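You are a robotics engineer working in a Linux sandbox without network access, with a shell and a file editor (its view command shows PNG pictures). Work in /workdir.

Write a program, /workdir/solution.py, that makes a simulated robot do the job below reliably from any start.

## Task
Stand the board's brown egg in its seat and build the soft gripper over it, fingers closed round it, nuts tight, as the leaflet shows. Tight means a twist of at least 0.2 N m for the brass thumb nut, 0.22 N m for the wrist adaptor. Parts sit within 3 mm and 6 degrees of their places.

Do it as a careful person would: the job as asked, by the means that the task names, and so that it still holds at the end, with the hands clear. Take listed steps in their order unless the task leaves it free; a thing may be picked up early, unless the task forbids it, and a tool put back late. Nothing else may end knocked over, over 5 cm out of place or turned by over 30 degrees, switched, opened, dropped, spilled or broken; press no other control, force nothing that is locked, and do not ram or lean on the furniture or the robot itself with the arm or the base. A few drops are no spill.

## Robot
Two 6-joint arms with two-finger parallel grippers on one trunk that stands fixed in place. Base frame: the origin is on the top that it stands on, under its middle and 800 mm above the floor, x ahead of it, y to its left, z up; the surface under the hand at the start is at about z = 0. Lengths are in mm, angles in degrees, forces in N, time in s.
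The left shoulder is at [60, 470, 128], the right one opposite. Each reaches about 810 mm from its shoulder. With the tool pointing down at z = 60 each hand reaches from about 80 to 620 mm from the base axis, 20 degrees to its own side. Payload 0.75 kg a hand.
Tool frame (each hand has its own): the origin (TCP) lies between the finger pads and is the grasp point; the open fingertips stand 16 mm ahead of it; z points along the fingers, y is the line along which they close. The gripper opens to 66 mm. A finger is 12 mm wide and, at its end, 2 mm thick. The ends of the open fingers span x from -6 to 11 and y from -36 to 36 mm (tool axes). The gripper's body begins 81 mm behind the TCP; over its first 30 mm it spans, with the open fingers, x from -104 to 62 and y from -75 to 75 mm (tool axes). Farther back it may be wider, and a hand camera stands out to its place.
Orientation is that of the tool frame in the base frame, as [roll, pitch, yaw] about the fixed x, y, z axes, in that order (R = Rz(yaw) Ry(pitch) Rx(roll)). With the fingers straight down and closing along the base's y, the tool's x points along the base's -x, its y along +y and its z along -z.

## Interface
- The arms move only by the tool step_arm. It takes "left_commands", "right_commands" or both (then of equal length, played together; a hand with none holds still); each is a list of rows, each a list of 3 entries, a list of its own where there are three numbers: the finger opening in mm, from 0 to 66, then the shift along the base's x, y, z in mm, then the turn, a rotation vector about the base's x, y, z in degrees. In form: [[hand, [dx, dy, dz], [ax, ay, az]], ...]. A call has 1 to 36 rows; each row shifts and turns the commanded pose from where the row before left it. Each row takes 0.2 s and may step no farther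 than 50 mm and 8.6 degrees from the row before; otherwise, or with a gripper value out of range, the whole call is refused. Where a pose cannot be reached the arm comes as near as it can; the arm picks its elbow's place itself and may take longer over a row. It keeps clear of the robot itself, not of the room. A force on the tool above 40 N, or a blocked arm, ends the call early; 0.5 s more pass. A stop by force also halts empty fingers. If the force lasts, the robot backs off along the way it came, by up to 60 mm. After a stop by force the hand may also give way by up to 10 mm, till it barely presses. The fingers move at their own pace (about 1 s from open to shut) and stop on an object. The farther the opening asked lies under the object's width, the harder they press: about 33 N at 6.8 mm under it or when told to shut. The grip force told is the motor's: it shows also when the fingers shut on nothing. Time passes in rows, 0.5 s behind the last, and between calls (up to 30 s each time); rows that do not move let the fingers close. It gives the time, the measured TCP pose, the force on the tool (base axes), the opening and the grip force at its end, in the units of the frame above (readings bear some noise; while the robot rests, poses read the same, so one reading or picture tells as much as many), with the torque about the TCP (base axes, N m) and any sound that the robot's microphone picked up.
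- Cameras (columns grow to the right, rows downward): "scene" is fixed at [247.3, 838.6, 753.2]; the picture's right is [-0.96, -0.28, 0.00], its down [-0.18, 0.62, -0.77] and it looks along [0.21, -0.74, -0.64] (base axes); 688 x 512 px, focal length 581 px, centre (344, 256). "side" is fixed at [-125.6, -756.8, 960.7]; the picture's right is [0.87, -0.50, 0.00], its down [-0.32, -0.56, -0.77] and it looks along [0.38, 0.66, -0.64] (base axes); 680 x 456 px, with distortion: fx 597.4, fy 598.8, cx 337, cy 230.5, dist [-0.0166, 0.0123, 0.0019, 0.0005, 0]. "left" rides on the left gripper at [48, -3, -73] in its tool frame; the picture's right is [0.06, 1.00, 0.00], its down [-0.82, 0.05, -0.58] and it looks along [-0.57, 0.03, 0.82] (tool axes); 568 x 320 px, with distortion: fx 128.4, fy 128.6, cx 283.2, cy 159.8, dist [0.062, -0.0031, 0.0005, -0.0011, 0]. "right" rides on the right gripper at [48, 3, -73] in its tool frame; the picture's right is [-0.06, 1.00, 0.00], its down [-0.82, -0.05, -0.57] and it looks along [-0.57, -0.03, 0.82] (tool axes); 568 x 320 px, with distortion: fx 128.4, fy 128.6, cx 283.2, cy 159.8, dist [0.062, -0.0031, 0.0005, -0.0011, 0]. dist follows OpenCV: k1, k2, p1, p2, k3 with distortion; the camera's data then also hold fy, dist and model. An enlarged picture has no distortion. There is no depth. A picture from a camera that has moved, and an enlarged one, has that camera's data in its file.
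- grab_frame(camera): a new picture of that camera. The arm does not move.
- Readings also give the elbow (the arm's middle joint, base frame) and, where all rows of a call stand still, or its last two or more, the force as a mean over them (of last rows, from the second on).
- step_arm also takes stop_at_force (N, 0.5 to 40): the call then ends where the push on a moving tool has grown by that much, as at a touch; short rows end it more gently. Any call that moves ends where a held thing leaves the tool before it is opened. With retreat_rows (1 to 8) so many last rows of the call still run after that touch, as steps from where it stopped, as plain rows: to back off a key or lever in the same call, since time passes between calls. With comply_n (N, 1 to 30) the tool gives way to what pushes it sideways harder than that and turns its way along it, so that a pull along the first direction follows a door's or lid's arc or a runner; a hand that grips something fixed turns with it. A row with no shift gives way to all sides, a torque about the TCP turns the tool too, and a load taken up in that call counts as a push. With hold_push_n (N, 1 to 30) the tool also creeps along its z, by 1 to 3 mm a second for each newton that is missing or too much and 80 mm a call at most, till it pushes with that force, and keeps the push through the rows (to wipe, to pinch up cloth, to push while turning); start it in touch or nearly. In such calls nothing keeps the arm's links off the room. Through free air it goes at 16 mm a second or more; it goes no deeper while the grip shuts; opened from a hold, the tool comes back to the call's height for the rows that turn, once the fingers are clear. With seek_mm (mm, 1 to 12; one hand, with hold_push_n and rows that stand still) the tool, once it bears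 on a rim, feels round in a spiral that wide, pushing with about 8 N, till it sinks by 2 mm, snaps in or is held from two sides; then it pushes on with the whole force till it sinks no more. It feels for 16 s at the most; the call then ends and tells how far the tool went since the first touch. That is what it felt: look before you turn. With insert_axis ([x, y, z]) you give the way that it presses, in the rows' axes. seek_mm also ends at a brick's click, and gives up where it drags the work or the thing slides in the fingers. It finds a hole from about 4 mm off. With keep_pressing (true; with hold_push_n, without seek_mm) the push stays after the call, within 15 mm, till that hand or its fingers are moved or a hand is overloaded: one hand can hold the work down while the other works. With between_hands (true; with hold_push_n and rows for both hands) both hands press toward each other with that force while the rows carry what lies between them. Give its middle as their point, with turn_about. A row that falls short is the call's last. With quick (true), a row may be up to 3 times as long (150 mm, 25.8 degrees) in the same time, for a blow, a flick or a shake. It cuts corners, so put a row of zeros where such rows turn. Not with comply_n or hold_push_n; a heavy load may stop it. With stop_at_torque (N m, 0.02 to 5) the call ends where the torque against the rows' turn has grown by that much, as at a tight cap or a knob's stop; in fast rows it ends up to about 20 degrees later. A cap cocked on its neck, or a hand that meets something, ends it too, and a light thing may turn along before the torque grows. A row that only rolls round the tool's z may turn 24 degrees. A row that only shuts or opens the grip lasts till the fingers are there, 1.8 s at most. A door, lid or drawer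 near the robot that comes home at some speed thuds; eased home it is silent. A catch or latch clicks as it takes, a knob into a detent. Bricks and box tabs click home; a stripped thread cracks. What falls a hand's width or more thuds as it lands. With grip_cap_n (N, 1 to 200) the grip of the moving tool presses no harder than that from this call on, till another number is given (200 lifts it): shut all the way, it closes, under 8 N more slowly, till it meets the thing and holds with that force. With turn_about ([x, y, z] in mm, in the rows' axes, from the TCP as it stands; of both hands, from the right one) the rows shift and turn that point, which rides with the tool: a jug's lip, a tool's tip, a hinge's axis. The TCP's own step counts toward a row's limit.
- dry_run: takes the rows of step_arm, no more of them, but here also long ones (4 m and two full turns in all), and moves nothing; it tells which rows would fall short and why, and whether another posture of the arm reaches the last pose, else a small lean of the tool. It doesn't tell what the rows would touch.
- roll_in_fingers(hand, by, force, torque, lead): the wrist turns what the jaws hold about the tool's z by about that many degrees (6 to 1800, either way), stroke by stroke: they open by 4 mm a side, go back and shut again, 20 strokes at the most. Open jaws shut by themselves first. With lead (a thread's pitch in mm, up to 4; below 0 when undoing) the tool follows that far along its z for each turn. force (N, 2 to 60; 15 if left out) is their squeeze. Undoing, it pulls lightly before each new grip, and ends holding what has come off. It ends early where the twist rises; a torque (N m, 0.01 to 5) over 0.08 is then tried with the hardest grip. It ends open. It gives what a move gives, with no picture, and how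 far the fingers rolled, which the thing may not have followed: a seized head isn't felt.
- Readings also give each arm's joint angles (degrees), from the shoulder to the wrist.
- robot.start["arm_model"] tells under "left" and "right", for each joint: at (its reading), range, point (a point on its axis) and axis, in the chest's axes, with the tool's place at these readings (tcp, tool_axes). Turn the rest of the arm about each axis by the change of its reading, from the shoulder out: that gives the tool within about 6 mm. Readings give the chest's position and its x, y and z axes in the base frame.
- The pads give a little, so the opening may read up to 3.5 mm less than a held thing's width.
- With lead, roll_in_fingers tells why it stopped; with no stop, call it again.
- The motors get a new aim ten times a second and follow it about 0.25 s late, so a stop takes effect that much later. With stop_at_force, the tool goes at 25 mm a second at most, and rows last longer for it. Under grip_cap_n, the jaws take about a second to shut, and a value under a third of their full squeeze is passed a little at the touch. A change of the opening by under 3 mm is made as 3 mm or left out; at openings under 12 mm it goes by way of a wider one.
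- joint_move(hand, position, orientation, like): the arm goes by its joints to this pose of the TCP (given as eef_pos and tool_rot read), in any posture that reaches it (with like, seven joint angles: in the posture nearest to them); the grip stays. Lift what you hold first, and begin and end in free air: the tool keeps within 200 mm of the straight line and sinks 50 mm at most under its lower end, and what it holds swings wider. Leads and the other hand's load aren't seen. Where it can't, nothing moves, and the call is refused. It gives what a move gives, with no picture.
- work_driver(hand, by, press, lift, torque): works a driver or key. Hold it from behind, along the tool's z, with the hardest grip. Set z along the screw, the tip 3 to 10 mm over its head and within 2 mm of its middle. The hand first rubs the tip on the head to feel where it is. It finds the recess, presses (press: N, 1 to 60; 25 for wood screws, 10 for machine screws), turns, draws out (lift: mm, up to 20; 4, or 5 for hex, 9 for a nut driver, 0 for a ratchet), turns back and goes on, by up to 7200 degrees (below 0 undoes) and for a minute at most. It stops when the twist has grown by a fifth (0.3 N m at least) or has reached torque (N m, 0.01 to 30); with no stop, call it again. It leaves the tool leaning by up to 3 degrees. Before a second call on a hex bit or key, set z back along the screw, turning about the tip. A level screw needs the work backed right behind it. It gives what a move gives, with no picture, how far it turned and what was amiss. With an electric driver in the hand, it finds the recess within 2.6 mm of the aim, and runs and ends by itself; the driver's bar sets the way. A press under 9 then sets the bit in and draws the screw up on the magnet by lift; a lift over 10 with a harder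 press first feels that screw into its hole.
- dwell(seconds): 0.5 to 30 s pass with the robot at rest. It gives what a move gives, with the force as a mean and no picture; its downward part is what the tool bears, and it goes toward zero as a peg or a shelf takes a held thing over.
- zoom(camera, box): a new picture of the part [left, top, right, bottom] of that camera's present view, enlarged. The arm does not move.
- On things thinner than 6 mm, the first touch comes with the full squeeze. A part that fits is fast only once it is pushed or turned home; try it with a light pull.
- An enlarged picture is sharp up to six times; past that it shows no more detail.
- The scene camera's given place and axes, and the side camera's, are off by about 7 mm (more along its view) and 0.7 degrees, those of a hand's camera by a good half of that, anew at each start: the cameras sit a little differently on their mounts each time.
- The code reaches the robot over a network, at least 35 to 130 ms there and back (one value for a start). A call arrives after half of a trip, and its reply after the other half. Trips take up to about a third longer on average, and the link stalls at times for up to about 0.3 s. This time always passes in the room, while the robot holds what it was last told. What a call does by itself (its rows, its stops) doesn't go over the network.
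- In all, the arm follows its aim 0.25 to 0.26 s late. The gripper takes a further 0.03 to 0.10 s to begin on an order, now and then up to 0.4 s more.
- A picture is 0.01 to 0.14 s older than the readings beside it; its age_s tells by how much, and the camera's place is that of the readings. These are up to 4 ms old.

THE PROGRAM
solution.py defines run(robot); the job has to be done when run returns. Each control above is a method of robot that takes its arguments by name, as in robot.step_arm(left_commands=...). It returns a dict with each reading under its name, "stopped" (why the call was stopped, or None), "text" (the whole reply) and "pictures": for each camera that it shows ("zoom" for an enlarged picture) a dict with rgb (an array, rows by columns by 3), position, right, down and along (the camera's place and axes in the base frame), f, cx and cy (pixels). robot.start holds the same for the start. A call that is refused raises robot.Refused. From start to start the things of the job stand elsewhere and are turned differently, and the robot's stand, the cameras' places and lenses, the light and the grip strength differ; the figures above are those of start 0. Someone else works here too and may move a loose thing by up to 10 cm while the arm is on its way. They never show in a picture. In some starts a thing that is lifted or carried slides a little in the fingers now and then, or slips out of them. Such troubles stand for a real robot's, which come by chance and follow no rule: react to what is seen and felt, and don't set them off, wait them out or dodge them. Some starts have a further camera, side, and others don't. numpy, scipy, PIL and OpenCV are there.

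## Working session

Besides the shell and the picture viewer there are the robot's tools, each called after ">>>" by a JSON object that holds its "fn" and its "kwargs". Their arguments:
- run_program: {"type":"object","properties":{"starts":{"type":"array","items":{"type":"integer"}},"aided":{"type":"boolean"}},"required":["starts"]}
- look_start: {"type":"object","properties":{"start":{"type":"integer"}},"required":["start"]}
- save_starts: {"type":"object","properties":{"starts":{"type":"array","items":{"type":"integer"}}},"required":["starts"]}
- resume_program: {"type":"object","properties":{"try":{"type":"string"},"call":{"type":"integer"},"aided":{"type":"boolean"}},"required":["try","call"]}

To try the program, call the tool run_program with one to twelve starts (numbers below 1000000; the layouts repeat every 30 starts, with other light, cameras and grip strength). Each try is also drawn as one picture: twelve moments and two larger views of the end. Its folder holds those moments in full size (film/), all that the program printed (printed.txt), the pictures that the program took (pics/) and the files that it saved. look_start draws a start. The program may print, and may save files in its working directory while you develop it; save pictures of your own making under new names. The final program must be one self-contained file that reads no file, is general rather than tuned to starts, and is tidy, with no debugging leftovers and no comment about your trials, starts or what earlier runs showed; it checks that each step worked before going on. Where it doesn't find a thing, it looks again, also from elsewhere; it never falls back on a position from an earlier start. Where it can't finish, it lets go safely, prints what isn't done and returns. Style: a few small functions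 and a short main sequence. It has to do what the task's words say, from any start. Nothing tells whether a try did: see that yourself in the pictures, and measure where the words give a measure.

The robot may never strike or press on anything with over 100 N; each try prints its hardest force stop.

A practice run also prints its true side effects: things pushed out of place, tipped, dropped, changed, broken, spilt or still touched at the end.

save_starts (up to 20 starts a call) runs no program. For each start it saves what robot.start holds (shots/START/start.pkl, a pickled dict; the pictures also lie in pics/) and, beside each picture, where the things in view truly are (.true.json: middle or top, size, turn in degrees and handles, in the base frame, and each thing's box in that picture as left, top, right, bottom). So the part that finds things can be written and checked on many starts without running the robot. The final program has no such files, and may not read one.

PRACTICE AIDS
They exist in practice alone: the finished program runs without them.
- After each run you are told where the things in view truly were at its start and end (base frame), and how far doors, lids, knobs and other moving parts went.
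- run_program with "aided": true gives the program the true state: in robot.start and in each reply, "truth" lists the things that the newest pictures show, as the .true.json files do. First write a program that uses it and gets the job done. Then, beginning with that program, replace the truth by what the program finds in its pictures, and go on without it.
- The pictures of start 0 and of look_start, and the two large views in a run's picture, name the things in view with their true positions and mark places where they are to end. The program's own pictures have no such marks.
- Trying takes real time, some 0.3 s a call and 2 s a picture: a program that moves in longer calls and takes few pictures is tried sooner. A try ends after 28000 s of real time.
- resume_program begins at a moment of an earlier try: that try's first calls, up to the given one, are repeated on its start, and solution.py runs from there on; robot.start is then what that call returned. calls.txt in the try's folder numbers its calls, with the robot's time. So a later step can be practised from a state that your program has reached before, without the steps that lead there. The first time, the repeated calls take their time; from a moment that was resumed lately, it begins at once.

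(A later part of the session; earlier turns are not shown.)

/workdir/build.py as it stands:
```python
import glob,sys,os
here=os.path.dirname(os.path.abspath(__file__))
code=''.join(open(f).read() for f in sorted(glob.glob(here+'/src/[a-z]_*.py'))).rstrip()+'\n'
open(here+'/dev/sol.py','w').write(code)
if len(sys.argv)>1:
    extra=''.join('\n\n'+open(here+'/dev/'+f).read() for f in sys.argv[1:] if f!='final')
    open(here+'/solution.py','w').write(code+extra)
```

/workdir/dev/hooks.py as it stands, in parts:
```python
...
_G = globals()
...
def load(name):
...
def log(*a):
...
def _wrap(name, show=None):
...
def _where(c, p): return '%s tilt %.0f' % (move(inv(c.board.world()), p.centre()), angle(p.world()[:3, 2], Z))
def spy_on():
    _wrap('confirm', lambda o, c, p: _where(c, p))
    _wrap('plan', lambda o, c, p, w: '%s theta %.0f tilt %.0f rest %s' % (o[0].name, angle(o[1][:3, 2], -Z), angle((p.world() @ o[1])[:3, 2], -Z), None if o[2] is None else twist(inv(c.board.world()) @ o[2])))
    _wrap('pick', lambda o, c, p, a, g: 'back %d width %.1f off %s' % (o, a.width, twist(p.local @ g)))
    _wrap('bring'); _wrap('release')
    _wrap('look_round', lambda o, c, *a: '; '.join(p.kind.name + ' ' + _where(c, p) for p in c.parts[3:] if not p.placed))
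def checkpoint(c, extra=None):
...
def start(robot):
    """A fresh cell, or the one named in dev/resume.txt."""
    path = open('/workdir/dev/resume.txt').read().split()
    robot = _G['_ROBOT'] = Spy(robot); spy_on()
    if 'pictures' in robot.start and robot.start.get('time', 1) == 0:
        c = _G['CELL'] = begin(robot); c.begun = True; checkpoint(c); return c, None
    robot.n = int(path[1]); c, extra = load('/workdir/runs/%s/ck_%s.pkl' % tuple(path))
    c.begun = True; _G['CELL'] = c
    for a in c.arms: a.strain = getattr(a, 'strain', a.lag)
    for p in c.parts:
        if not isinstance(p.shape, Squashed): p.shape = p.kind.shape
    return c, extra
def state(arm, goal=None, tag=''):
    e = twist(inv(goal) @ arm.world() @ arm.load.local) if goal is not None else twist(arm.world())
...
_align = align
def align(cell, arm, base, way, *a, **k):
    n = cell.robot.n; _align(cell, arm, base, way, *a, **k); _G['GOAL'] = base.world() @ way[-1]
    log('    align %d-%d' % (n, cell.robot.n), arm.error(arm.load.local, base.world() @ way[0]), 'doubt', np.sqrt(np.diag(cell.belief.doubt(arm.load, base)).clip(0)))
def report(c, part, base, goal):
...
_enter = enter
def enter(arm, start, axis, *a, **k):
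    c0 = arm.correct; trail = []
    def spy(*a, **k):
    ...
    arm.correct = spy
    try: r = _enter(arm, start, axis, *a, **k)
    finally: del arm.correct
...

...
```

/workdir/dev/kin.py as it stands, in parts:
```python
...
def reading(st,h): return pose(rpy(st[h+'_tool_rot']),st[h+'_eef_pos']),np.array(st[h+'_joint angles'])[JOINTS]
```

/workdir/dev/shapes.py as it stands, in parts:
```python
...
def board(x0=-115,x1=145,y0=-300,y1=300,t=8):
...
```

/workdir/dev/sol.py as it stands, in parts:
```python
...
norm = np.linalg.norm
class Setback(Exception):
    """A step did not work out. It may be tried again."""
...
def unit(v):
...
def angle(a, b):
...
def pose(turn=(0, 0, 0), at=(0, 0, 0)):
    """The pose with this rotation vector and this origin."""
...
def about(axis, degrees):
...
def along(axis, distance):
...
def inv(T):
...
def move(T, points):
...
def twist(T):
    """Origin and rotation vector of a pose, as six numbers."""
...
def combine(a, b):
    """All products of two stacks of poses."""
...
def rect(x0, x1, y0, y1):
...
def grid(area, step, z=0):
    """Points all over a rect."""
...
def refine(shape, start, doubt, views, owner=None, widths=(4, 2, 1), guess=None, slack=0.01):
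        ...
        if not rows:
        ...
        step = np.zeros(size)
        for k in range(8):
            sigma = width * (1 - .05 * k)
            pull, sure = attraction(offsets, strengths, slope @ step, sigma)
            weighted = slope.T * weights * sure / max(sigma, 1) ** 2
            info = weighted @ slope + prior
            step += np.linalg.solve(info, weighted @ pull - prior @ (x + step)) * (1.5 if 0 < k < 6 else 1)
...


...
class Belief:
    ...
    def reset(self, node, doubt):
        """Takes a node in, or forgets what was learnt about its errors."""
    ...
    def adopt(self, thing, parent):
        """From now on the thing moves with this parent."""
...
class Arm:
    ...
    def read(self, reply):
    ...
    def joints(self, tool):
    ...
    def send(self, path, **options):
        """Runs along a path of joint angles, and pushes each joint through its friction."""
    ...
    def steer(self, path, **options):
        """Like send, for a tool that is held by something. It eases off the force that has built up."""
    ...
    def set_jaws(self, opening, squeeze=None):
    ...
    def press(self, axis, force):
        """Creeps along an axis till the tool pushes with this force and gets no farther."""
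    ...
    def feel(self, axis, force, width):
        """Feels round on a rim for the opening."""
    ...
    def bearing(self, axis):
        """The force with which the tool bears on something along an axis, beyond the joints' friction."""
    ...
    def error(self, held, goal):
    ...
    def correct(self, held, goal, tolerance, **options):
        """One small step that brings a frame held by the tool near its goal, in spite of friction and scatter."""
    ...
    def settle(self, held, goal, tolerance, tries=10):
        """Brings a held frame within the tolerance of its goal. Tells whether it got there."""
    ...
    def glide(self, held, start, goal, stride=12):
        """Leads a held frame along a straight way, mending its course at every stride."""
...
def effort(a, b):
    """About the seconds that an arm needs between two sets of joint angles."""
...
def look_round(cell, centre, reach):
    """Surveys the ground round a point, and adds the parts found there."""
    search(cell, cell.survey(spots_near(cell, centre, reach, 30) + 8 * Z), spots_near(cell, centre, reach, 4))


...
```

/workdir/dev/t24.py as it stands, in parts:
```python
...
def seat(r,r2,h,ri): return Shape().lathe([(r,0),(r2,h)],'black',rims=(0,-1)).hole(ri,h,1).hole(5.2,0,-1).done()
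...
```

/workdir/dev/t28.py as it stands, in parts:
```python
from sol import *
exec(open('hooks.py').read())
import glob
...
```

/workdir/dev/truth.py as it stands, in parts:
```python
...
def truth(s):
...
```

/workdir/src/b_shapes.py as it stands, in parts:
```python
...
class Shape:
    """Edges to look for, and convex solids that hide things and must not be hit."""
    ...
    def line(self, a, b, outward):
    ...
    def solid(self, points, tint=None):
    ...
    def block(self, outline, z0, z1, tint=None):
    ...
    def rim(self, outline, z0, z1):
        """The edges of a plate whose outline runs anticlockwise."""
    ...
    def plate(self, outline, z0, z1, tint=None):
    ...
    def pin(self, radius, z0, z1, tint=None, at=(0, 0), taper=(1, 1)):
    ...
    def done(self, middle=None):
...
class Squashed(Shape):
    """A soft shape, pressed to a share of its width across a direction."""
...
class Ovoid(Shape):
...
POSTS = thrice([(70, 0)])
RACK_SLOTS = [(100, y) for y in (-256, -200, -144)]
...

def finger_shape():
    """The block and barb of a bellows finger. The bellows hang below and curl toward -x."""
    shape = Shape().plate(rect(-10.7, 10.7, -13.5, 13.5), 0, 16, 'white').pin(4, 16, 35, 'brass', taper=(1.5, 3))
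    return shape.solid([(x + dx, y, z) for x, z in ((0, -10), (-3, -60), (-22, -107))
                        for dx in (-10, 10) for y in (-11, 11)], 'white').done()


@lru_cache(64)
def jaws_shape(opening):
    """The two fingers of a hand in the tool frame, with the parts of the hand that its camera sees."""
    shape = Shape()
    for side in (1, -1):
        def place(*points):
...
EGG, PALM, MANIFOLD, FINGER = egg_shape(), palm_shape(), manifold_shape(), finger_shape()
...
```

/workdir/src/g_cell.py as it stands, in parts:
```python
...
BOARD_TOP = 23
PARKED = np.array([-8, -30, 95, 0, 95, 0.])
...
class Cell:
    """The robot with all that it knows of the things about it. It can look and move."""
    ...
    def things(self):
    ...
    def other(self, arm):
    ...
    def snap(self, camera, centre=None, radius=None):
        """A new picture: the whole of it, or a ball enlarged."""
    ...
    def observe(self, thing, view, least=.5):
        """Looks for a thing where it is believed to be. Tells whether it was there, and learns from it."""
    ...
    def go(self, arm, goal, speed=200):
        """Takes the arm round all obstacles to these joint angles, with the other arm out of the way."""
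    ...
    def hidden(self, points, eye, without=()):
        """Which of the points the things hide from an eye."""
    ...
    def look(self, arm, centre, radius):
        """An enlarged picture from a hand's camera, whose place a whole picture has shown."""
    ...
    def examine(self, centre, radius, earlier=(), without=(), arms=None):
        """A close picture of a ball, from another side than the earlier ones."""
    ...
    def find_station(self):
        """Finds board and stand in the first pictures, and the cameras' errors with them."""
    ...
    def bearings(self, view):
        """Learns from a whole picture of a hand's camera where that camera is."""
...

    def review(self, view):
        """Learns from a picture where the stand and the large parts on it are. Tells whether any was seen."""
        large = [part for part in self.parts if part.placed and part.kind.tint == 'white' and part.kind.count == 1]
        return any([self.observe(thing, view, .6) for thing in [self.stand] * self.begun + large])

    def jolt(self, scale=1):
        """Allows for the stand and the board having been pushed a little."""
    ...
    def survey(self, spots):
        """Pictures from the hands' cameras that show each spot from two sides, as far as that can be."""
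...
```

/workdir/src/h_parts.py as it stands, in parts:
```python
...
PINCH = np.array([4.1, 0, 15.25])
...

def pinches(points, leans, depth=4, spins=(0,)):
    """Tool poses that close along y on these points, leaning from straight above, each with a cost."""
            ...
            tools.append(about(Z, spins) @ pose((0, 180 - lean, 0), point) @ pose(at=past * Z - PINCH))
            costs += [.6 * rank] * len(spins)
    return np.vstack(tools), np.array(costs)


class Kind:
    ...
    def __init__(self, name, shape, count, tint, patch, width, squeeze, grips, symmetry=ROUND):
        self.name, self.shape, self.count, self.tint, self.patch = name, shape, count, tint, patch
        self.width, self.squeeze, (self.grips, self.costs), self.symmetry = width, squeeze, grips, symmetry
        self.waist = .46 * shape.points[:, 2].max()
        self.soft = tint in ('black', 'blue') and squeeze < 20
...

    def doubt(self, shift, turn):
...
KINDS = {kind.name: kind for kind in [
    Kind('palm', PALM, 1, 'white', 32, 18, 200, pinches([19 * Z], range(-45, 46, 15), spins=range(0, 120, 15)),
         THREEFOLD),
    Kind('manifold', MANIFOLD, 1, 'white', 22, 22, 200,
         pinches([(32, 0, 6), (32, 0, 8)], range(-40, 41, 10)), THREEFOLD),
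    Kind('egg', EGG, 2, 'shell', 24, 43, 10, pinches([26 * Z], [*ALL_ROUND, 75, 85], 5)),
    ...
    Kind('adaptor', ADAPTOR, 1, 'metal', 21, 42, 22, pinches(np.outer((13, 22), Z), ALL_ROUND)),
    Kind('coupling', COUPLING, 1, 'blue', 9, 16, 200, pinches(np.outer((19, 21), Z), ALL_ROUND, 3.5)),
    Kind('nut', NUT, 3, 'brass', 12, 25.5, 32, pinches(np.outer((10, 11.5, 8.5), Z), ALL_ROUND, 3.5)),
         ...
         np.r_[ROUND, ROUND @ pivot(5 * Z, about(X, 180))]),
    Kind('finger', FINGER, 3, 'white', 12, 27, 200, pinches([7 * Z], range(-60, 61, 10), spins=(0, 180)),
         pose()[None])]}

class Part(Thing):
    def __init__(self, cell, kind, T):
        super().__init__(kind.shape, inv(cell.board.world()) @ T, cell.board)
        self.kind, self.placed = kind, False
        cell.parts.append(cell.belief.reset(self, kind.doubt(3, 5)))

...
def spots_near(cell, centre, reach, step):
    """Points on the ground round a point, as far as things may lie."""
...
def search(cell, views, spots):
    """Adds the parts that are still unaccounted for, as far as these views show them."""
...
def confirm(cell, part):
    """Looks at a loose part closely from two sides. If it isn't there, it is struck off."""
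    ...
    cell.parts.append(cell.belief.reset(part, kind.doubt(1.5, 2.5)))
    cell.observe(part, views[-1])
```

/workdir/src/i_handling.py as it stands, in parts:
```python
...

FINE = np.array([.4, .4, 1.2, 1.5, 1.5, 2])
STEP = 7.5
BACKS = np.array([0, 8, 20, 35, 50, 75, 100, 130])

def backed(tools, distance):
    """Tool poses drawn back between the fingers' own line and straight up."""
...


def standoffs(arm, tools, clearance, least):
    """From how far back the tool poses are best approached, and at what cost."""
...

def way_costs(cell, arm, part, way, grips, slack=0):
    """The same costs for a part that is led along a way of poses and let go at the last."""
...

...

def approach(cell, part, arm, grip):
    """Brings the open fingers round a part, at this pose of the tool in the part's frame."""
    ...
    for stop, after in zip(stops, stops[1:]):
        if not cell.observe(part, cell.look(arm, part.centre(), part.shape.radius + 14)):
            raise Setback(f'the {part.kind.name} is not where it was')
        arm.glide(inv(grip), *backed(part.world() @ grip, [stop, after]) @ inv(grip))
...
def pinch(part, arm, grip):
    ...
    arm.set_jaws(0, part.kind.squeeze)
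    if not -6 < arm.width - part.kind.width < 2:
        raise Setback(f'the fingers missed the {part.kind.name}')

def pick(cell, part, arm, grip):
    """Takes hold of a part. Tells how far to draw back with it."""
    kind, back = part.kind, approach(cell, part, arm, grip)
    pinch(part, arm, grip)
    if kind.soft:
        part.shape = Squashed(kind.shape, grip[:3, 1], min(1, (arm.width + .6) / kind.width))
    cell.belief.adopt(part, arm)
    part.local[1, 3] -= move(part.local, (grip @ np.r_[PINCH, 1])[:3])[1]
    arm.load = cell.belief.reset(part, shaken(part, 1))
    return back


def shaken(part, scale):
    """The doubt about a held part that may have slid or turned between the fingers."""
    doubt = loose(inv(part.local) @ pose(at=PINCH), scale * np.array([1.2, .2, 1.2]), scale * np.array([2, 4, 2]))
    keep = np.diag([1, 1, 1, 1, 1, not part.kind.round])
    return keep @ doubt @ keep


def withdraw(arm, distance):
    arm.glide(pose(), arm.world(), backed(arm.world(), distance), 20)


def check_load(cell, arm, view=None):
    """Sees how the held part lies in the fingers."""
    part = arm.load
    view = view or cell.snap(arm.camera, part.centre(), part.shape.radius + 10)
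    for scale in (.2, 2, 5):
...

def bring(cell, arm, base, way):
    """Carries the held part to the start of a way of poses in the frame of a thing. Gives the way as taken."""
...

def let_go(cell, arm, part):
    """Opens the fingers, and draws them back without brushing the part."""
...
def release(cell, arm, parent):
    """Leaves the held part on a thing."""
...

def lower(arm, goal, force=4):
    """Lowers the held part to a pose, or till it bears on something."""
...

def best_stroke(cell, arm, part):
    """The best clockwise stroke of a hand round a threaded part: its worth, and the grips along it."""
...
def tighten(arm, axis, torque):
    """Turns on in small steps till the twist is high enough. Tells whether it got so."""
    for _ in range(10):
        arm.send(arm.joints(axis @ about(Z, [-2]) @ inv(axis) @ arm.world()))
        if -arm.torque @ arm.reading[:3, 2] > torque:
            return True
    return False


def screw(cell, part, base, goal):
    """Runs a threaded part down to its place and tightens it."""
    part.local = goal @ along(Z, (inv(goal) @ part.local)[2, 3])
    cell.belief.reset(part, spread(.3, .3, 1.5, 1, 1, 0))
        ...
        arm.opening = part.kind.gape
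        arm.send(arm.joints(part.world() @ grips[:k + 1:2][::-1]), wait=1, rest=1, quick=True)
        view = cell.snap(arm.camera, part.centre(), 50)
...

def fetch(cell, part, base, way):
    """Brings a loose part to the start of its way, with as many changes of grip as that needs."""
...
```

View /workdir/pics/m.png

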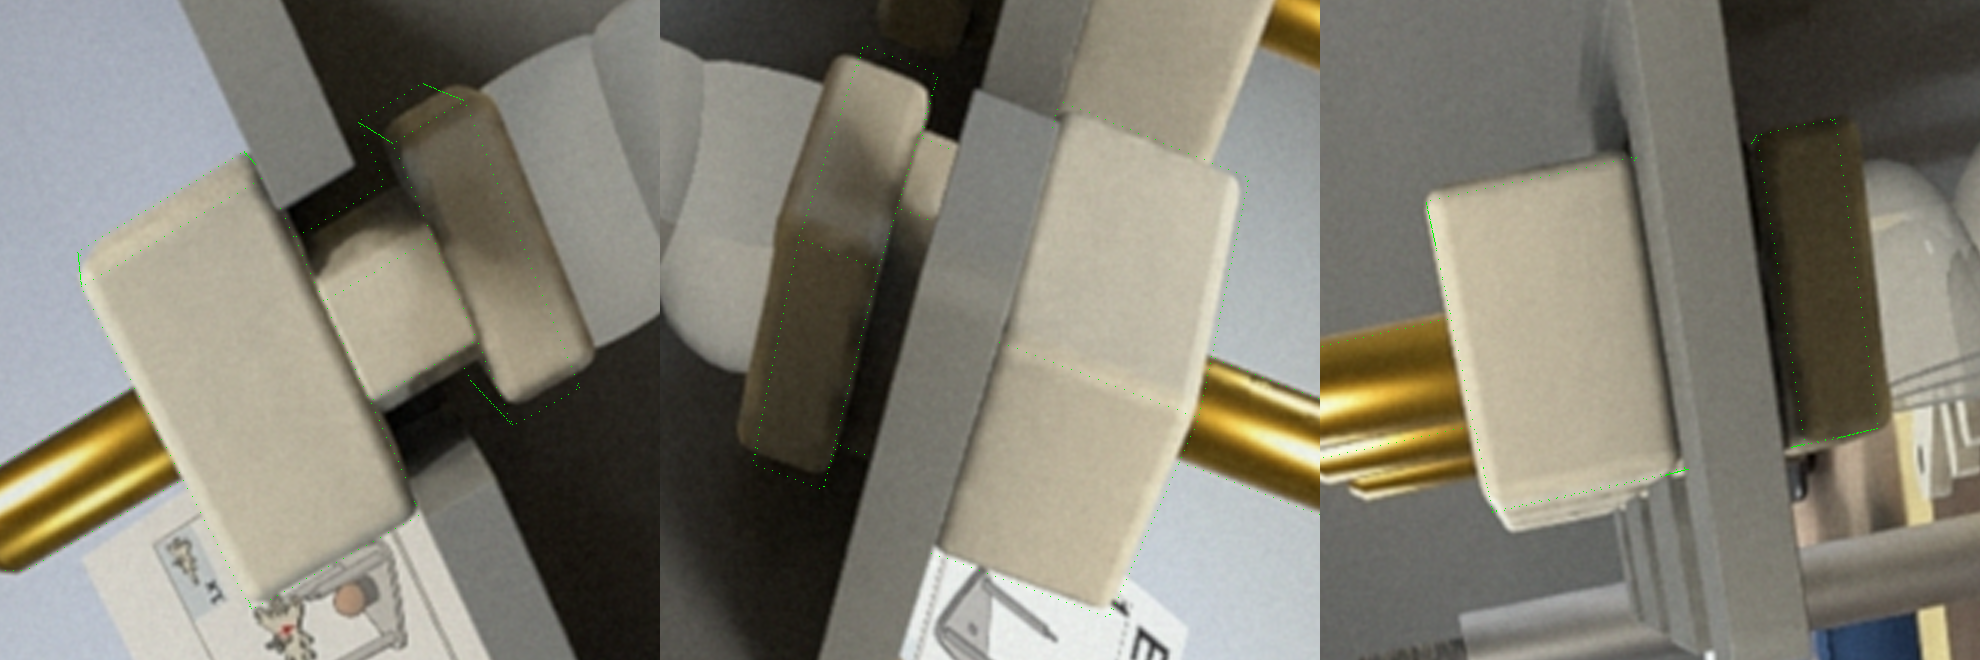

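```bash
cd /workdir; cp -r src src_0; python3 - <<'E'
p='src/b_shapes.py'; s=open(p).read()
a=s.index('def finger_shape('); b=s.index('@lru_cache(64)\ndef jaws_shape')
s=s[:a]+'''def finger_shape():
    """The head, barb and flange of a bellows finger. The bellows hang below and curl toward -x."""
    shape = Shape().plate(rect(-10.7, 10.7, -13.5, 13.5), 0, 16, 'white').pin(4, 16, 35, 'brass', taper=(1.5, 3))
    shape.plate(rect(-10.3, 10.3, -9.7, 9.7), -17, -9.5, 'white').block(rect(-10, 10, -6, 6), -9.5, 0)
    spine = [(0, -17), (0, -40), (-2, -63), (-6, -86), (-12, -107)]
    for ends in zip(spine, spine[1:]):
        shape.solid([(x + dx, y, z) for x, z in ends for dx in (-9, 10) for y in (-10, 10)], 'white')
    return shape.done(8)


'''+s[b:]
open(p,'w').write(s)

p='src/h_parts.py'; s=open(p).read()
s=s.replace("""pinches([7 * Z], range(-60, 61, 10), spins=(0, 180)),
         pose()[None])]}""","""pinches([7 * Z], range(-70, 71, 10), spins=(0, 90, 180, 270)),
         pose()[None])]}""")
s=s.replace("self.kind, self.placed = kind, False","self.kind, self.placed, self.sure, self.way_in = kind, False, False, pose()[None]")
s=s.replace("""    cell.observe(part, views[-1])
""","""    part.sure = cell.observe(part, views[-1])
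""")
open(p,'w').write(s)

p='src/g_cell.py'; s=open(p).read()
s=s.replace('''    def review(self, view):
        """Learns from a picture where the stand and the large parts on it are. Tells whether any was seen."""
        large = [part for part in self.parts if part.placed and part.kind.tint == 'white' and part.kind.count == 1]
        return any([self.observe(thing, view, .6) for thing in [self.stand] * self.begun + large])
''','''    def review(self, view, also=None):
        """Learns from a picture where the stand and the large parts on it are. Tells whether any was seen."""
        parts = [part for part in self.parts if part is also or part.placed and part.shape in (PALM, MANIFOLD)]
        return any([self.observe(thing, view, .6) for thing in [self.stand] * self.begun + parts])
''')
open(p,'w').write(s)

p='src/i_handling.py'; s=open(p).read()
a=s.index('def way_costs('); b=s.index('def approach(')
s=s[:a]+'''def way_costs(cell, arm, part, way, grips, opening, slack=0):
    """The same costs for a part that is led along a way of poses, and taken or let go at the last."""
    costs = reach(cell, arm, part, way[-1], grips, opening, slack)[1]
    clearance = cell.clearance(arm, part.kind.width, [part], laden=False)
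    for T in way[:-1]:
        tools = combine(T @ part.kind.symmetry, grips)[np.isfinite(costs).ravel()]
        costs[np.isfinite(costs)] += .5 * standoffs(arm, tools, lambda q: clearance(q) + slack, 0)[1]
    return costs


def rack_sites(cell, part):
    """The free slots of the rack, for a finger that faces either way."""
    others = [inv(cell.board.world()) @ other.world() for other in cell.parts if other is not part]
    return [Site(cell.board, RACK_WAY @ pose((0, 0, yaw), (x - yaw / 25, y, 122)))
            for x, y in RACK_SLOTS if all(norm(T[:3, 3] - (x, y, 122)) > 25 for T in others) for yaw in (0, 180)]


def resting_sites(cell, part):
    """Sites on free stretches of the board, or in the rack, where a part could be put down."""
    if part.kind.shape is FINGER:
        return rack_sites(cell, part)
    spots = move(cell.board.world(), grid(rect(-95, 130, -270, 280), 15, 9))
    others = np.vstack([move(t.world(), t.shape.points) for t in cell.things() if t is not part])
    room = norm(spots[:, None, :2] - others[others[:, 2] > BOARD_TOP + 3, :2], axis=2).min(1) - part.shape.radius
    room[cell.hidden(spots, spots.mean(0) + 9000 * Z, [part])] = -1
    turns = about(Z, np.arange(0, 120, 20))
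    if part.kind.round:
        turns = np.r_[pose()[None], about(Z, np.arange(0, 360, 45)) @ about(Y, 90)]
    turns = turns @ pose(at=-part.shape.middle)
    turns = along(Z, BOARD_TOP - move(turns, part.shape.points)[..., 2].min(1)) @ turns
    worth, places = np.minimum(room, 60) - .03 * norm(spots - part.centre(), axis=1) - 99 * (room < 8), []
    for _ in range(5):
        best = spots[worth.argmax()]
        places += list(pose(at=best * (1, 1, 0)) @ turns) * int(worth.max() > -30)
        worth[norm(spots - best, axis=1) < 110] = -99
    return [Site(cell.board, inv(cell.board.world()) @ along(Z, [12, 0]) @ T) for T in places]


def plan(cell, part, site, detour):
    """The cost, the arm and grip to take a part with, and the site to take it to next."""
    kind, sites = part.kind, [Site(part, part.way_in), site] + (resting_sites(cell, part) if detour else [])
    costs = np.array([[way_costs(cell, arm, part, other.world(), kind.grips, kind.ajar if other is site else kind.gape)
                       for arm in cell.arms] for other in sites])
    ends = costs.min(2)
    hops = (ends[:, None] + ends + kind.costs + 2 * kind.grips[:, 2, 2] + 5).reshape(len(sites), len(sites), -1)
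    total, after = dijkstra(hops.min(2), indices=1, return_predecessors=True)
    after = max(after[0], 1)
    side, k = divmod(hops[0, after].argmin(), len(kind.grips))
    return total[0], cell.arms[side], kind.symmetry[costs[0, side, :, k].argmin()] @ kind.grips[k], sites[after]


def easiest(cell, parts, site):
    """The part that is easiest to bring to a site, with its plan."""
    for detour in (False, True):
        best = min([(*plan(cell, part, site, detour), part) for part in parts], key=lambda option: option[0])
        if best[0] < (np.inf if detour else 16):
            return best[1:]
    raise Setback(f'no hand gets at the {parts[0].kind.name}')


'''+s[b:]
s=s.replace("FINE = np.array([.4, .4, 1.2, 1.5, 1.5, 2])\n","RACK_WAY = pose(at=np.array([(-46, 0, 2), (0, 0, 2), (0, 0, 0)]))\n")
s=s.replace('''def backed(''','''class Site(namedtuple('Site', 'base way')):
    """A place for a part, as the last of a way of poses in the frame of a thing."""

    def world(self):
        return self.base.world() @ self.way

    def axis(self):
        """The direction of the way's last stretch."""
        return unit(np.diff(self.world()[-2:, :3, 3], axis=0)[0])

    def tolerance(self):
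        return np.r_[.4 + .8 * abs(self.axis() @ self.world()[-1, :3, :3]), 1.5, 1.5, 2]


def backed(''',1)
s=s.replace("""        if not cell.observe(part, cell.look(arm, part.centre(), part.shape.radius + 14)):
            raise""","""        if not cell.observe(part, cell.look(arm, part.centre(), part.kind.size + 14)):
            part.sure = False
            raise""")
s=s.replace("if not -6 < arm.width - part.kind.width < 2:","if not -8 < arm.width - part.kind.width < 2:")
a=s.index('def pick('); b=s.index('def shaken(')
s=s[:a]+'''def pick(cell, part, arm, grip):
    """Takes hold of a part. Tells how far to draw back with it."""
    kind, back = part.kind, approach(cell, part, arm, grip)
    part.sure = False
    pinch(part, arm, grip)
    if kind.soft:
        part.shape = Squashed(kind.shape, grip[:3, 1], min(1, (arm.width + .6) / kind.width))
    cell.belief.adopt(part, arm)
    part.local[1, 3] -= move(part.local, (grip @ np.r_[PINCH, 1])[:3])[1]
    arm.load = cell.belief.reset(part, shaken(part, 1))
    return back


def lift(cell, part, arm, grip):
    """Takes a part out of where it lies."""
    back = pick(cell, part, arm, grip)
    way, part.way_in = part.world() @ part.way_in[::-1], pose()[None]
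    for start, goal in zip(way, way[1:]):
        arm.glide(part.local, start, goal)
    arm.glide(pose(), arm.world(), backed(arm.world(), back), 20)
    check_load(cell, arm)


'''+s[b:]
a=s.index('def withdraw('); b=s.index('def check_load(')
s=s[:a]+s[b:]
s=s.replace("cell.snap(arm.camera, part.centre(), part.shape.radius + 10)","cell.snap(arm.camera, part.centre(), part.kind.size + 10)")
a=s.index('def bring('); b=s.index('def let_go(')
s=s[:a]+'''def bring(cell, arm, site):
    """Carries the held part to the last stretch of a site's way. Gives the site, turned to suit the hand."""
    part, grip = arm.load, inv(arm.load.local)
    costs = way_costs(cell, arm, part, site.world(), grip[None], part.kind.ajar, slack=3)
    if np.isinf(costs.min()):
        raise Setback(f'the {part.kind.name} lies wrongly in the fingers')
    site = Site(site.base, site.way @ part.kind.symmetry[costs.argmin()])
    tool = site.world()[0] @ grip
    back = standoffs(arm, tool[None], cell.clearance(arm), 20 * (len(site.way) < 3))[0][0]
    back = back or 60 * (len(site.way) < 3)
    cell.go(arm, arm.joints(backed(tool, back)))
    for k in range(2):
        cell.bearings(cell.snap(arm.camera))
        watch(cell, arm, site)
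        way = site.world() @ inv(part.local)
        way = np.r_[backed(way[0], [back, 15, 0] if len(way) < 3 else [back, 0]), way[1:-1]] @ part.local
        arm.glide(part.local, *way[k:k + 2])
    return site


def watch(cell, arm, site, camera=None):
    """Looks at the held part and at the place that it is to go to. Tells whether that place was seen."""
    part = arm.load
    ends = np.array([part.centre(), move(site.world()[-1], part.shape.middle)])
    view = cell.snap(camera or arm.camera, ends.mean(0), norm(ends[0] - ends[1]) / 2 + part.kind.size + 8)
    if camera is None:
        check_load(cell, arm, view)
        return cell.review(view, site.base)
    return cell.review(view, site.base) and cell.observe(part, view, .6)


'''+s[b:]
a=s.index('def lower('); b=s.index('def best_stroke(')
s=s[:a]+'''def put_down(cell, arm, site):
    """Leaves the held part at a resting site."""
    part, site = arm.load, bring(cell, arm, site)
    goal = site.world()[-1]
    arm.glide(part.local, part.world(), pose(at=2 * Z) @ goal, 6)
    arm.settle(part.local, goal, np.array([1, 1, .7, 2, 2, 2]), 3)
    release(cell, arm, site.base)
    part.way_in, part.sure = inv(site.way[-1]) @ site.way, part.kind.shape is FINGER


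def fetch(cell, parts, site):
    """Brings one of these loose parts to a site, with as many changes of grip as that needs."""
    part = easiest(cell, parts, site)[-1] if len(parts) > 1 else parts[0]
    for _ in range(4):
        if not part.sure:
            confirm(cell, part)
        arm, grip, stop, _ = easiest(cell, [part], site)
        lift(cell, part, arm, grip)
        if stop is site:
            return arm, bring(cell, arm, site)
        put_down(cell, arm, stop)
    raise Setback(f'the {part.kind.name} does not come into a useful grip')


# ---------------------------------------------------------------------------------------------- fitting

def align(cell, arm, site, helpers=()):
    """Looks and corrects till the held part stands exactly before the last stretch of its way."""
    for k in range(3):
        if not watch(cell, arm, site):
            cell.bearings(cell.snap(arm.camera))
        for camera in helpers:
            watch(cell, arm, site, camera)
        if k and abs(arm.error(arm.load.local, site.world()[-2]) / site.tolerance()).max() < 1.3:
            return
        arm.settle(arm.load.local, site.world()[-2], site.tolerance())


def enter(arm, site, depth=5.5):
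    """Feeds the held part forward, keeping it on its line. Tells whether it got that deep."""
    start, axis, aim = site.world()[-2], site.axis(), 0
    for _ in range(12):
        sunk = (arm.load.world() - start)[:3, 3] @ axis
        if sunk > depth:
            return True
        aim = min(max(aim, sunk) + 1.5, sunk + np.clip((4 - arm.bearing(axis)) / 2, -1, 3.5))
        arm.correct(arm.load.local, pose(at=aim * axis) @ start, site.tolerance())
    return False


def shortfall(part, site):
    return (site.world()[-1] - part.world())[:3, 3] @ site.axis()


def insert(cell, arm, site, forces=(3,), short=1.5):
    """Pushes the held part home along its way, feeling for the opening if it bears on a rim."""
    part = arm.load
    for _ in range(3):
        align(cell, arm, site)
        if not enter(arm, site):
            arm.feel(site.axis(), forces[0], 3)
        for force in forces:
            arm.press(site.axis(), force)
            if shortfall(part, site) < short:
                return
        watch(cell, arm, site)
        arm.glide(part.local, part.world(), site.world()[-2], 5)
    raise Setback(f'the {part.kind.name} does not go home')


def nestle(cell, arm, site):
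    """Stands the egg in its seat."""
    align(cell, arm, site)
    for share in (.4, .7, 1):
        arm.correct(arm.load.local, site.world()[0] @ along(Z, -10 * share), site.tolerance())
    arm.press(-Z, 2)


def slide(cell, arm, site):
    """Slides a finger into its slot. The stand would give way to a push, so only the pictures tell how it goes."""
    part = arm.load
    for _ in range(4):
        align(cell, arm, site, cell.fixed)
        for _ in range(6):
            left, goal = shortfall(part, site), site.world()[-1]
            stride = min(left + 1, 8 if left > 25 else 14)
            arm.glide(part.local, *(goal @ along(X, [left, left - stride])), 3)
            cell.jolt(3)
            watch(cell, arm, site)
            if shortfall(part, site) < 1:
                return
            if shortfall(part, site) > left - stride / 2:
                break
        if left < 15:
            return
        arm.glide(part.local, part.world(), site.world()[-2], 5)
        cell.jolt(3)
    raise Setback('the finger does not go into its slot')


'''+s[b:]
a=s.rindex('def fetch(')
s=s[:a]
s=s.replace('''def screw(cell, part, base, goal):
    """Runs a threaded part down to its place and tightens it."""
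    part.local = goal @ along(Z, (inv(goal) @ part.local)[2, 3])''','''def screw(cell, part, goal):
    """Runs a threaded part down to its place and tightens it."""
    part.local = goal @ along(Z, (inv(goal) @ part.local)[2, 3])''')
s=s.replace("arm.send(arm.joints(part.world() @ grips[:k + 1:2][::-1]), wait=1, rest=1, quick=True)","arm.steer(arm.joints(part.world() @ grips[:k + 1:2][::-1]), wait=1, rest=1, quick=True)")
s=s.replace("""    for _ in range(10):
        arm.send(arm.joints(axis @ about(Z, [-2]) @ inv(axis) @ arm.world()))
        if -arm.torque @ arm.reading[:3, 2] > torque:
            return True
    return False""","""    for k in range(8):
        arm.send(arm.joints(axis @ about(Z, [-2]) @ inv(axis) @ arm.world()))
        if arm.torque[2] > torque or k > 1 and arm.torque[2] < .15:
            break
    return arm.torque[2] > torque""")
open(p,'w').write(s)
p='src/h_parts.py'; s=open(p).read()
s=s.replace("self.waist = .46 * shape.points[:, 2].max()","self.waist, self.size = .46 * min(shape.points[:, 2].max(), 33), 30 if shape is FINGER else shape.radius")
open(p,'w').write(s)
E
cat > src/j_job.py <<'E'
# ----------------------------------------------------------------------------------------------- the job

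def look_round(cell, centre, reach):
    """Surveys the ground round a point, and adds the parts found there."""
    search(cell, cell.survey(spots_near(cell, centre, reach, 30) + 8 * Z), spots_near(cell, centre, reach, 4))


def begin(cell):
    cell.find_station()
    for slot in RACK_SLOTS:
        finger = Part(cell, KINDS['finger'], cell.board.world() @ pose(at=(*slot, 122)))
        finger.way_in, finger.sure = RACK_WAY, True
    for arm in cell.arms:
        cell.go(arm, PARKED)
    look_round(cell, cell.board.world()[:3, 3], 400)
    cell.begun = True


def loose_parts(cell, kind):
    """The parts of a kind that are still to be fitted. If none is known, they are looked for."""
    for centre, reach in [(place, 130) for other, place in cell.refuted if other is kind][-1:] + [
            (cell.board.world()[:3, 3], 520), (None, None)]:
        parts = [part for part in cell.parts if part.kind is kind and not part.placed]
        if kind.shape is EGG:
            parts = [egg for egg in parts if norm(egg.local[:2, 3] - SPARE_EGG) > 35]
        if parts:
            return parts
        if reach:
            look_round(cell, centre, reach)
    raise Setback(f'no {kind.name} is to be seen')


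def misfit(part, goal):
    """How far a part is from its place, in mm and in degrees."""
    offsets = inv(goal @ part.kind.symmetry) @ part.local
    turn = norm(twist(offsets)[:, 3:], axis=1)
    offset = offsets[turn.argmin()]
    return norm(move(offset, part.shape.middle) - part.shape.middle), \
        angle(offset[:3, 2], Z) if part.kind.round else turn.min()


def inspect(cell, part, goal):
    """Makes sure, from two sides if need be, that a part sits in its place."""
    arm, views = max(cell.arms, key=lambda arm: effort(arm.q, PARKED)), []
    for _ in range(3):
        centre, radius = part.centre(), part.kind.size + 25
        views.append(cell.examine(centre, radius, views, [part]) if views else cell.look(arm, centre, radius))
        cell.review(views[-1], part.parent)
        shift, turn = misfit(part, goal) if cell.observe(part, views[-1]) else (9, 9)
        if shift < (1.2 if len(views) < 2 else 2.3) and turn < (3 if len(views) < 2 else 5):
            return
    raise Setback(f'the {part.kind.name} does not sit right')


def recover(cell):
    """Leaves both hands empty and clear after a setback."""
    for arm in cell.arms:
        part = arm.load
        if part is not None and arm.width < part.kind.width - 8:
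            cell.parts.remove(part)
            cell.refuted.append((part.kind, part.centre()))
            arm.load = None
        elif part is not None:
            sites = resting_sites(cell, part)
            costs = [way_costs(cell, arm, part, site.world(), inv(part.local)[None], part.kind.gape).min()
                     for site in sites]
            put_down(cell, arm, sites[np.argmin(costs)])
        if cell.clearance(arm)(arm.q) < 10:
            arm.set_jaws(arm.width + 6)
            arm.glide(pose(), arm.world(), backed(arm.world(), 45), 10)


def fit(cell, name, base, way, skill, thread=0, **options):
    """Fits one part and checks it. A threaded part is set on, and then screwed down by the thread's length."""
    kind, goal = KINDS[name], way[-1] @ along(Z, -thread)
    for _ in range(6):
        try:
            recover(cell)
            arm, site = fetch(cell, loose_parts(cell, kind), Site(base, way))
            part = arm.load
            skill(cell, arm, site, **options)
            release(cell, arm, base)
            part.local = part.local @ inv(site.way[-1]) @ way[-1]
            cell.belief.reset(part, kind.doubt(1.5, 3))
            if thread:
                screw(cell, part, goal)
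            inspect(cell, part, goal)
            part.placed = True
            return part
        except Setback as trouble:
            print(f'Once more: {trouble}.')
    raise Setback(f'the {name} is not fitted')


def build(cell):
    stand = cell.stand
    fit(cell, 'seat', stand, along(Z, [25, 12]), insert)
    fit(cell, 'egg', stand, along(Z, [38, 31.7]), nestle)
    palm = fit(cell, 'palm', stand, along(Z, [177, 152]), insert)
    for post in POSTS:
        fit(cell, 'nut', stand, pose(at=(*post, 0)) @ along(Z, [177, 166.5]), insert, 6.5, forces=[2])
    slot = pose(at=np.array([(90, 0, 8.7), (69, 0, 8.7), (40, 0, 8.7)]))
    fingers = [fit(cell, 'finger', palm, about(Z, bearing) @ slot, slide) for bearing in (180, 60, -60)]
    for finger in fingers:
        fit(cell, 'ring', finger, along(Z, [38, 16]), insert, forces=[3, 8, 14])
    fit(cell, 'manifold', palm, about(Z, 60) @ along(Z, [61, 33]), insert, forces=[3, 8, 14])
    adaptor = fit(cell, 'adaptor', palm, along(Z, [61, 51]), insert, 7, forces=[2])
    fit(cell, 'coupling', adaptor, along(Z, [48, 33]), insert, forces=[3, 8, 14, 22])


def run(robot):
    cell = Cell(robot)
    try:
        begin(cell)
        build(cell)
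    except Setback as trouble:
        print(f'Not finished: {trouble}, and the leaflet\'s later steps are not done.')
    recover(cell)
    for arm in cell.arms:
        cell.go(arm, PARKED)
E
sed -i 's/^RACK_SLOTS = .*/&\nSPARE_EGG = (-61, 358)/' src/b_shapes.py
python3 - <<'E'
import sys; sys.path.insert(0,'/workdir/dev')
from truth import truth
import numpy as np
print(open('/workdir/dev/truth.py').read())
E
```

```text
import json,glob
import numpy as np
PARTS=['egg seat','test egg','gripper palm','bellows finger','seal ring','air manifold','brass thumb nut','wrist adaptor','inlet coupling','trial stand']
def truth(s):
    th={}
    for f in glob.glob(f'/workdir/shots/{s%30}/pics/*.true.json'):
        for t in json.load(open(f))['things']: th[t['name'],tuple(t['centre'])]=t
    th=list(th.values())
    st=[t for t in th if t['name']=='trial stand']
    if st: o=np.array([st[0]['centre'][0]-16,st[0]['centre'][1],0.])
    else:
        f=[t['centre'] for t in th if t['name']=='bellows finger']; o=np.array([f[0][0]-97,np.mean(f,0)[1]+200,0.])
    return np.round(o/10)*10,th
```

```bash
cd /workdir; python3 - <<'E'
p='dev/hooks.py'; s=open(p).read()
s=s.replace("""    _wrap('plan', lambda o, c, p, w: '%s theta %.0f tilt %.0f rest %s' % (o[0].name, angle(o[1][:3, 2], -Z), angle((p.world() @ o[1])[:3, 2], -Z), None if o[2] is None else twist(inv(c.board.world()) @ o[2])))
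""","""    _wrap('easiest', lambda o, c, p, w: '%s %s %s theta %.0f tilt %.0f rest %s' % (o[3].kind.name, _where(c, o[3]), o[0].name, angle(o[1][:3, 2], -Z), angle((o[3].world() @ o[1])[:3, 2], -Z), None if o[2] is w else twist(o[2].way[-1])))
    for n in ('put_down', 'insert', 'slide', 'nestle', 'screw', 'inspect'): _wrap(n)
""")
s=s.replace("""def align(cell, arm, base, way, *a, **k):
    n = cell.robot.n; _align(cell, arm, base, way, *a, **k); _G['GOAL'] = base.world() @ way[-1]
    log('    align %d-%d' % (n, cell.robot.n), arm.error(arm.load.local, base.world() @ way[0]), 'doubt', np.sqrt(np.diag(cell.belief.doubt(arm.load, base)).clip(0)))""","""def align(cell, arm, site, *a, **k):
    n = cell.robot.n; _align(cell, arm, site, *a, **k); _G['GOAL'] = site.world()[-1]
    log('    align %d-%d' % (n, cell.robot.n), arm.error(arm.load.local, site.world()[-2]), 'doubt', np.sqrt(np.diag(cell.belief.doubt(arm.load, site.base)).clip(0)))
_watch, _misfit, _fit = watch, misfit, fit
def watch(cell, arm, site, camera=None):
    r = _watch(cell, arm, site, camera)
    if arm.load.kind.name == 'finger': log('    watch', cell.robot.n, camera and camera.name, r, arm.error(arm.load.local, site.world()[-1]), 'F', arm.force, 'stand', twist(cell.stand.local))
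    return r
def misfit(part, goal):
    r = _misfit(part, goal); log('    misfit %.1f mm %.1f deg' % r, twist(inv(goal) @ part.local), 'doubt', np.sqrt(np.diag(CELL.belief.doubt(part, part.parent)).clip(0))); return r
def fit(cell, name, base, way, *a, **k):
    count = _G.setdefault('COUNT', {}); count[name] = count.get(name, 0) + 1
    done = [p for p in cell.parts if p.placed and p.kind.name == name]
    if name in _G.get('SKIP', ()): return
    if len(done) >= count[name]:
        return min(done, key=lambda p: norm((inv(base.world()) @ p.world())[:2, 3] - way[-1][:2, 3]))
    log('FIT', name, count[name]); r = _fit(cell, name, base, way, *a, **k); checkpoint(cell); return r""")
s=s.replace("""def enter(arm, start, axis, *a, **k):
    c0""","""def enter(arm, site, *a, **k):
    start, axis = site.world()[-2], site.axis()
    c0""").replace("try: r = _enter(arm, start, axis, *a, **k)","try: r = _enter(arm, site, *a, **k)")
s=s.replace("c = _G['CELL'] = begin(robot); c.begun = True; checkpoint(c)","c = _G['CELL'] = Cell(robot); begin(c); checkpoint(c)")
s=s.replace("""        if not isinstance(p.shape, Squashed): p.shape = p.kind.shape
""","""        if not isinstance(p.shape, Squashed): p.shape = p.kind.shape
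        if not hasattr(p, 'sure'): p.sure, p.way_in = (True, RACK_WAY) if p.kind.name == 'finger' else (False, pose()[None])
""")
open(p,'w').write(s)
E
python3 build.py; cd dev; export OMP_NUM_THREADS=1; cat > t29.py <<'E'
from sol import *
exec(open('hooks.py').read())
import time
c,_=load('../runs/038_start16/ck_427.pkl'); CELL=c
for p in c.parts:
    p.shape=p.kind.shape; p.sure, p.way_in = (True, RACK_WAY) if p.kind.name == 'finger' else (False, pose()[None])
palm=[p for p in c.parts if p.kind.name=='palm'][0]; palm.local=along(Z,152)
c.stand.local=pose()
nuts=[p for p in c.parts if p.kind.name=='nut']
for n,post in zip(nuts,POSTS): n.parent=c.stand; n.local=pose(at=(*post,160)); n.placed=True
slot = pose(at=np.array([(90, 0, 8.7), (69, 0, 8.7), (40, 0, 8.7)]))
F=c.parts[:3]
for bx,by in ((360,100),(310,100),(360,250),(360,50),(310,50),(360,0),(310,0),(360,-50)):
    c.board.local=pose(at=(bx,by,23))
    for f,s in zip(F,RACK_SLOTS): f.parent=c.board; f.local=pose(at=(*s,122)); f.placed=False; f.way_in=RACK_WAY
    for b in (180,60,-60):
        site=Site(palm,about(Z,b)@slot); t=time.time(); left=[f for f in F if not f.placed]
        try:
            while True:
                arm,grip,stop,f=easiest(c,left,site); cost=plan(c,f,site,stop is not site)[0]
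                print(bx,by,b,'finger',F.index(f),arm.name,'cost %.1f'%cost,'z',grip[:3,2],'y',grip[:3,1],'direct' if stop is site else twist(stop.way[-1]),'%.1fs'%(time.time()-t))
                f.parent=stop.base; f.local=stop.way[-1]; f.way_in=inv(stop.way[-1])@stop.way; left=[f]
                if stop is site: f.placed=True; break
        except Setback as e: print(bx,by,b,e)
E
python3 t29.py
```

```text
360 100 180 finger 0 right cost 14.2 z [-0.  0. -1.] y [-0. -1.  0.] [  92.8 -256.   122.     0.     0.   180. ] 1.5s
360 100 180 finger 0 right cost 7.4 z [-0.  -0.6 -0.8] y [ 1. -0.  0.] direct 1.7s
360 100 60 no hand gets at the finger
360 100 -60 finger 1 right cost 8.0 z [ 0.   0.6 -0.8] y [-1.  0.  0.] direct 0.4s
310 100 180 finger 0 right cost 13.6 z [-0. -0. -1.] y [ 1. -0.  0.] [  92.8 -256.   122.     0.     0.   180. ] 1.5s
310 100 180 finger 0 right cost 7.3 z [-0.  -0.6 -0.8] y [ 1. -0.  0.] direct 1.8s
310 100 60 finger 2 left cost 9.1 z [-0.  -0.5 -0.9] y [ 1. -0.  0.] direct 0.4s
310 100 -60 finger 1 right cost 7.6 z [ 0.   0.5 -0.9] y [ 1. -0.  0.] direct 0.3s
360 250 180 finger 2 left cost 7.4 z [ 0.2 -0.  -1. ] y [-0. -1.  0.] direct 0.5s
360 250 60 finger 1 left cost 7.6 z [ 0.5 -0.  -0.9] y [-0. -1.  0.] direct 0.4s
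360 250 -60 finger 0 left cost 10.2 z [-0.  -0.5 -0.9] y [-1.  0.  0.] direct 0.3s
360 50 180 finger 0 right cost 13.5 z [-0. -0. -1.] y [ 1. -0.  0.] [  92.8 -256.   122.     0.     0.   180. ] 1.4s
360 50 180 finger 0 right cost 7.2 z [-0.  -0.5 -0.9] y [-1.  0.  0.] direct 1.7s
360 50 60 no hand gets at the finger
360 50 -60 finger 1 right cost 7.6 z [ 0.   0.5 -0.9] y [ 1. -0.  0.] direct 0.4s
310 50 180 finger 0 right cost 9.3 z [-0.  -0.5 -0.9] y [ 1. -0.  0.] direct 0.5s
310 50 60 no hand gets at the finger
310 50 -60 finger 1 right cost 7.4 z [ 0.   0.5 -0.9] y [ 1. -0.  0.] direct 0.4s
360 0 180 finger 0 right cost 8.3 z [-0.  -0.5 -0.9] y [-1.  0.  0.] direct 0.6s
360 0 60 no hand gets at the finger
360 0 -60 finger 1 right cost 7.6 z [ 0.   0.5 -0.9] y [-1.  0.  0.] direct 0.4s
310 0 180 finger 0 right cost 7.8 z [-0.3  0.  -0.9] y [0. 1. 0.] direct 0.5s
310 0 60 finger 2 right cost 7.8 z [ 0.5  0.  -0.9] y [0. 1. 0.] direct 0.4s
310 0 -60 finger 1 right cost 7.3 z [-0.2  0.  -1. ] y [0. 1. 0.] direct 0.3s
360 -50 180 finger 0 right cost 7.2 z [ 0.  0. -1.] y [0. 1. 0.] direct 0.5s
360 -50 60 finger 2 right cost 7.7 z [ 0.5  0.  -0.9] y [0. 1. 0.] direct 0.4s
360 -50 -60 finger 1 right cost 7.3 z [-0.2  0.  -1. ] y [0. 1. 0.] direct 0.3s
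```

```bash
cd /workdir; python3 - <<'E'
p='src/h_parts.py'; s=open(p).read()
s=s.replace('''def pinches(points, leans, depth=4, spins=(0,)):''','''def pinches(points, leans, depth=4, spins=(0,), cost=0):''')
s=s.replace("costs += [.6 * rank] * len(spins)\n    return np.vstack(tools), np.array(costs)","costs += [cost + .6 * rank] * len(spins)\n    return [(np.vstack(tools), np.array(costs))]")
s=s.replace("self.width, self.squeeze, (self.grips, self.costs), self.symmetry = width, squeeze, grips, symmetry","self.width, self.squeeze, self.symmetry = width, squeeze, symmetry\n        self.grips, self.costs = map(np.concatenate, zip(*grips))")
s=s.replace("""pinches([7 * Z], range(-70, 71, 10), spins=(0, 90, 180, 270)),
         pose()[None])]}""","""pinches([7 * Z], range(-70, 71, 10), spins=(0, 90, 180, 270))
         + pinches([24 * Z], range(-60, 61, 10), spins=range(0, 360, 15), cost=4), pose()[None])]}""")
open(p,'w').write(s)
E
python3 build.py; cd dev; export OMP_NUM_THREADS=1; sed -i "s/'z',grip\[:3,2\]/'h %.0f'%move(grip,PINCH)[2],'z',grip[:3,2]/" t29.py; python3 t29.py
```

```text
360 100 180 finger 0 right cost 14.2 h 6 z [-0.  0. -1.] y [-0. -1.  0.] [  92.8 -256.   122.     0.     0.   180. ] 1.8s
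360 100 180 finger 0 right cost 7.4 h 5 z [-0.  -0.6 -0.8] y [ 1. -0.  0.] direct 2.2s
360 100 60 finger 2 left cost 10.8 h 22 z [ 0.2 -0.6 -0.8] y [1.  0.3 0. ] direct 0.5s
360 100 -60 finger 1 right cost 8.0 h 5 z [ 0.   0.6 -0.8] y [-1.  0.  0.] direct 0.3s
310 100 180 finger 0 right cost 13.6 h 6 z [-0. -0. -1.] y [ 1. -0.  0.] [  92.8 -256.   122.     0.     0.   180. ] 2.1s
310 100 180 finger 0 right cost 7.3 h 5 z [-0.  -0.6 -0.8] y [ 1. -0.  0.] direct 2.5s
310 100 60 finger 2 left cost 9.1 h 5 z [-0.  -0.5 -0.9] y [ 1. -0.  0.] direct 0.5s
310 100 -60 finger 1 right cost 7.6 h 5 z [ 0.   0.5 -0.9] y [ 1. -0.  0.] direct 0.4s
360 250 180 finger 2 left cost 7.4 h 6 z [ 0.2 -0.  -1. ] y [-0. -1.  0.] direct 0.7s
360 250 60 finger 1 left cost 7.6 h 5 z [ 0.5 -0.  -0.9] y [-0. -1.  0.] direct 0.5s
360 250 -60 finger 0 left cost 10.2 h 5 z [-0.  -0.5 -0.9] y [-1.  0.  0.] direct 0.3s
360 50 180 finger 0 right cost 13.5 h 22 z [ 0.1 -0.5 -0.9] y [1.  0.3 0. ] direct 0.7s
360 50 60 finger 1 left cost 13.8 h 22 z [ 0.2 -0.8 -0.5] y [1.  0.3 0. ] direct 0.5s
360 50 -60 finger 2 right cost 7.6 h 5 z [ 0.   0.5 -0.9] y [ 1. -0.  0.] direct 0.3s
310 50 180 finger 0 right cost 9.3 h 5 z [-0.  -0.5 -0.9] y [ 1. -0.  0.] direct 0.8s
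310 50 60 finger 2 left cost 11.0 h 22 z [ 0.2 -0.6 -0.8] y [1.  0.3 0. ] direct 0.5s
310 50 -60 finger 1 right cost 7.4 h 5 z [ 0.   0.5 -0.9] y [ 1. -0.  0.] direct 0.4s
360 0 180 finger 0 right cost 8.3 h 5 z [-0.  -0.5 -0.9] y [-1.  0.  0.] direct 0.7s
360 0 60 finger 2 right cost 10.8 h 22 z [ 0.6 -0.2 -0.8] y [0.3 1.  0. ] direct 0.5s
360 0 -60 finger 1 right cost 7.6 h 5 z [ 0.   0.5 -0.9] y [-1.  0.  0.] direct 0.4s
310 0 180 finger 0 right cost 7.8 h 6 z [-0.3  0.  -0.9] y [0. 1. 0.] direct 0.8s
310 0 60 finger 2 right cost 7.8 h 5 z [ 0.5  0.  -0.9] y [0. 1. 0.] direct 0.5s
310 0 -60 finger 1 right cost 7.3 h 6 z [-0.2  0.  -1. ] y [0. 1. 0.] direct 0.4s
360 -50 180 finger 0 right cost 7.2 h 6 z [ 0.  0. -1.] y [0. 1. 0.] direct 0.7s
360 -50 60 finger 2 right cost 7.7 h 5 z [ 0.5  0.  -0.9] y [0. 1. 0.] direct 0.5s
360 -50 -60 finger 1 right cost 7.3 h 6 z [-0.2  0.  -1. ] y [0. 1. 0.] direct 0.4s
```

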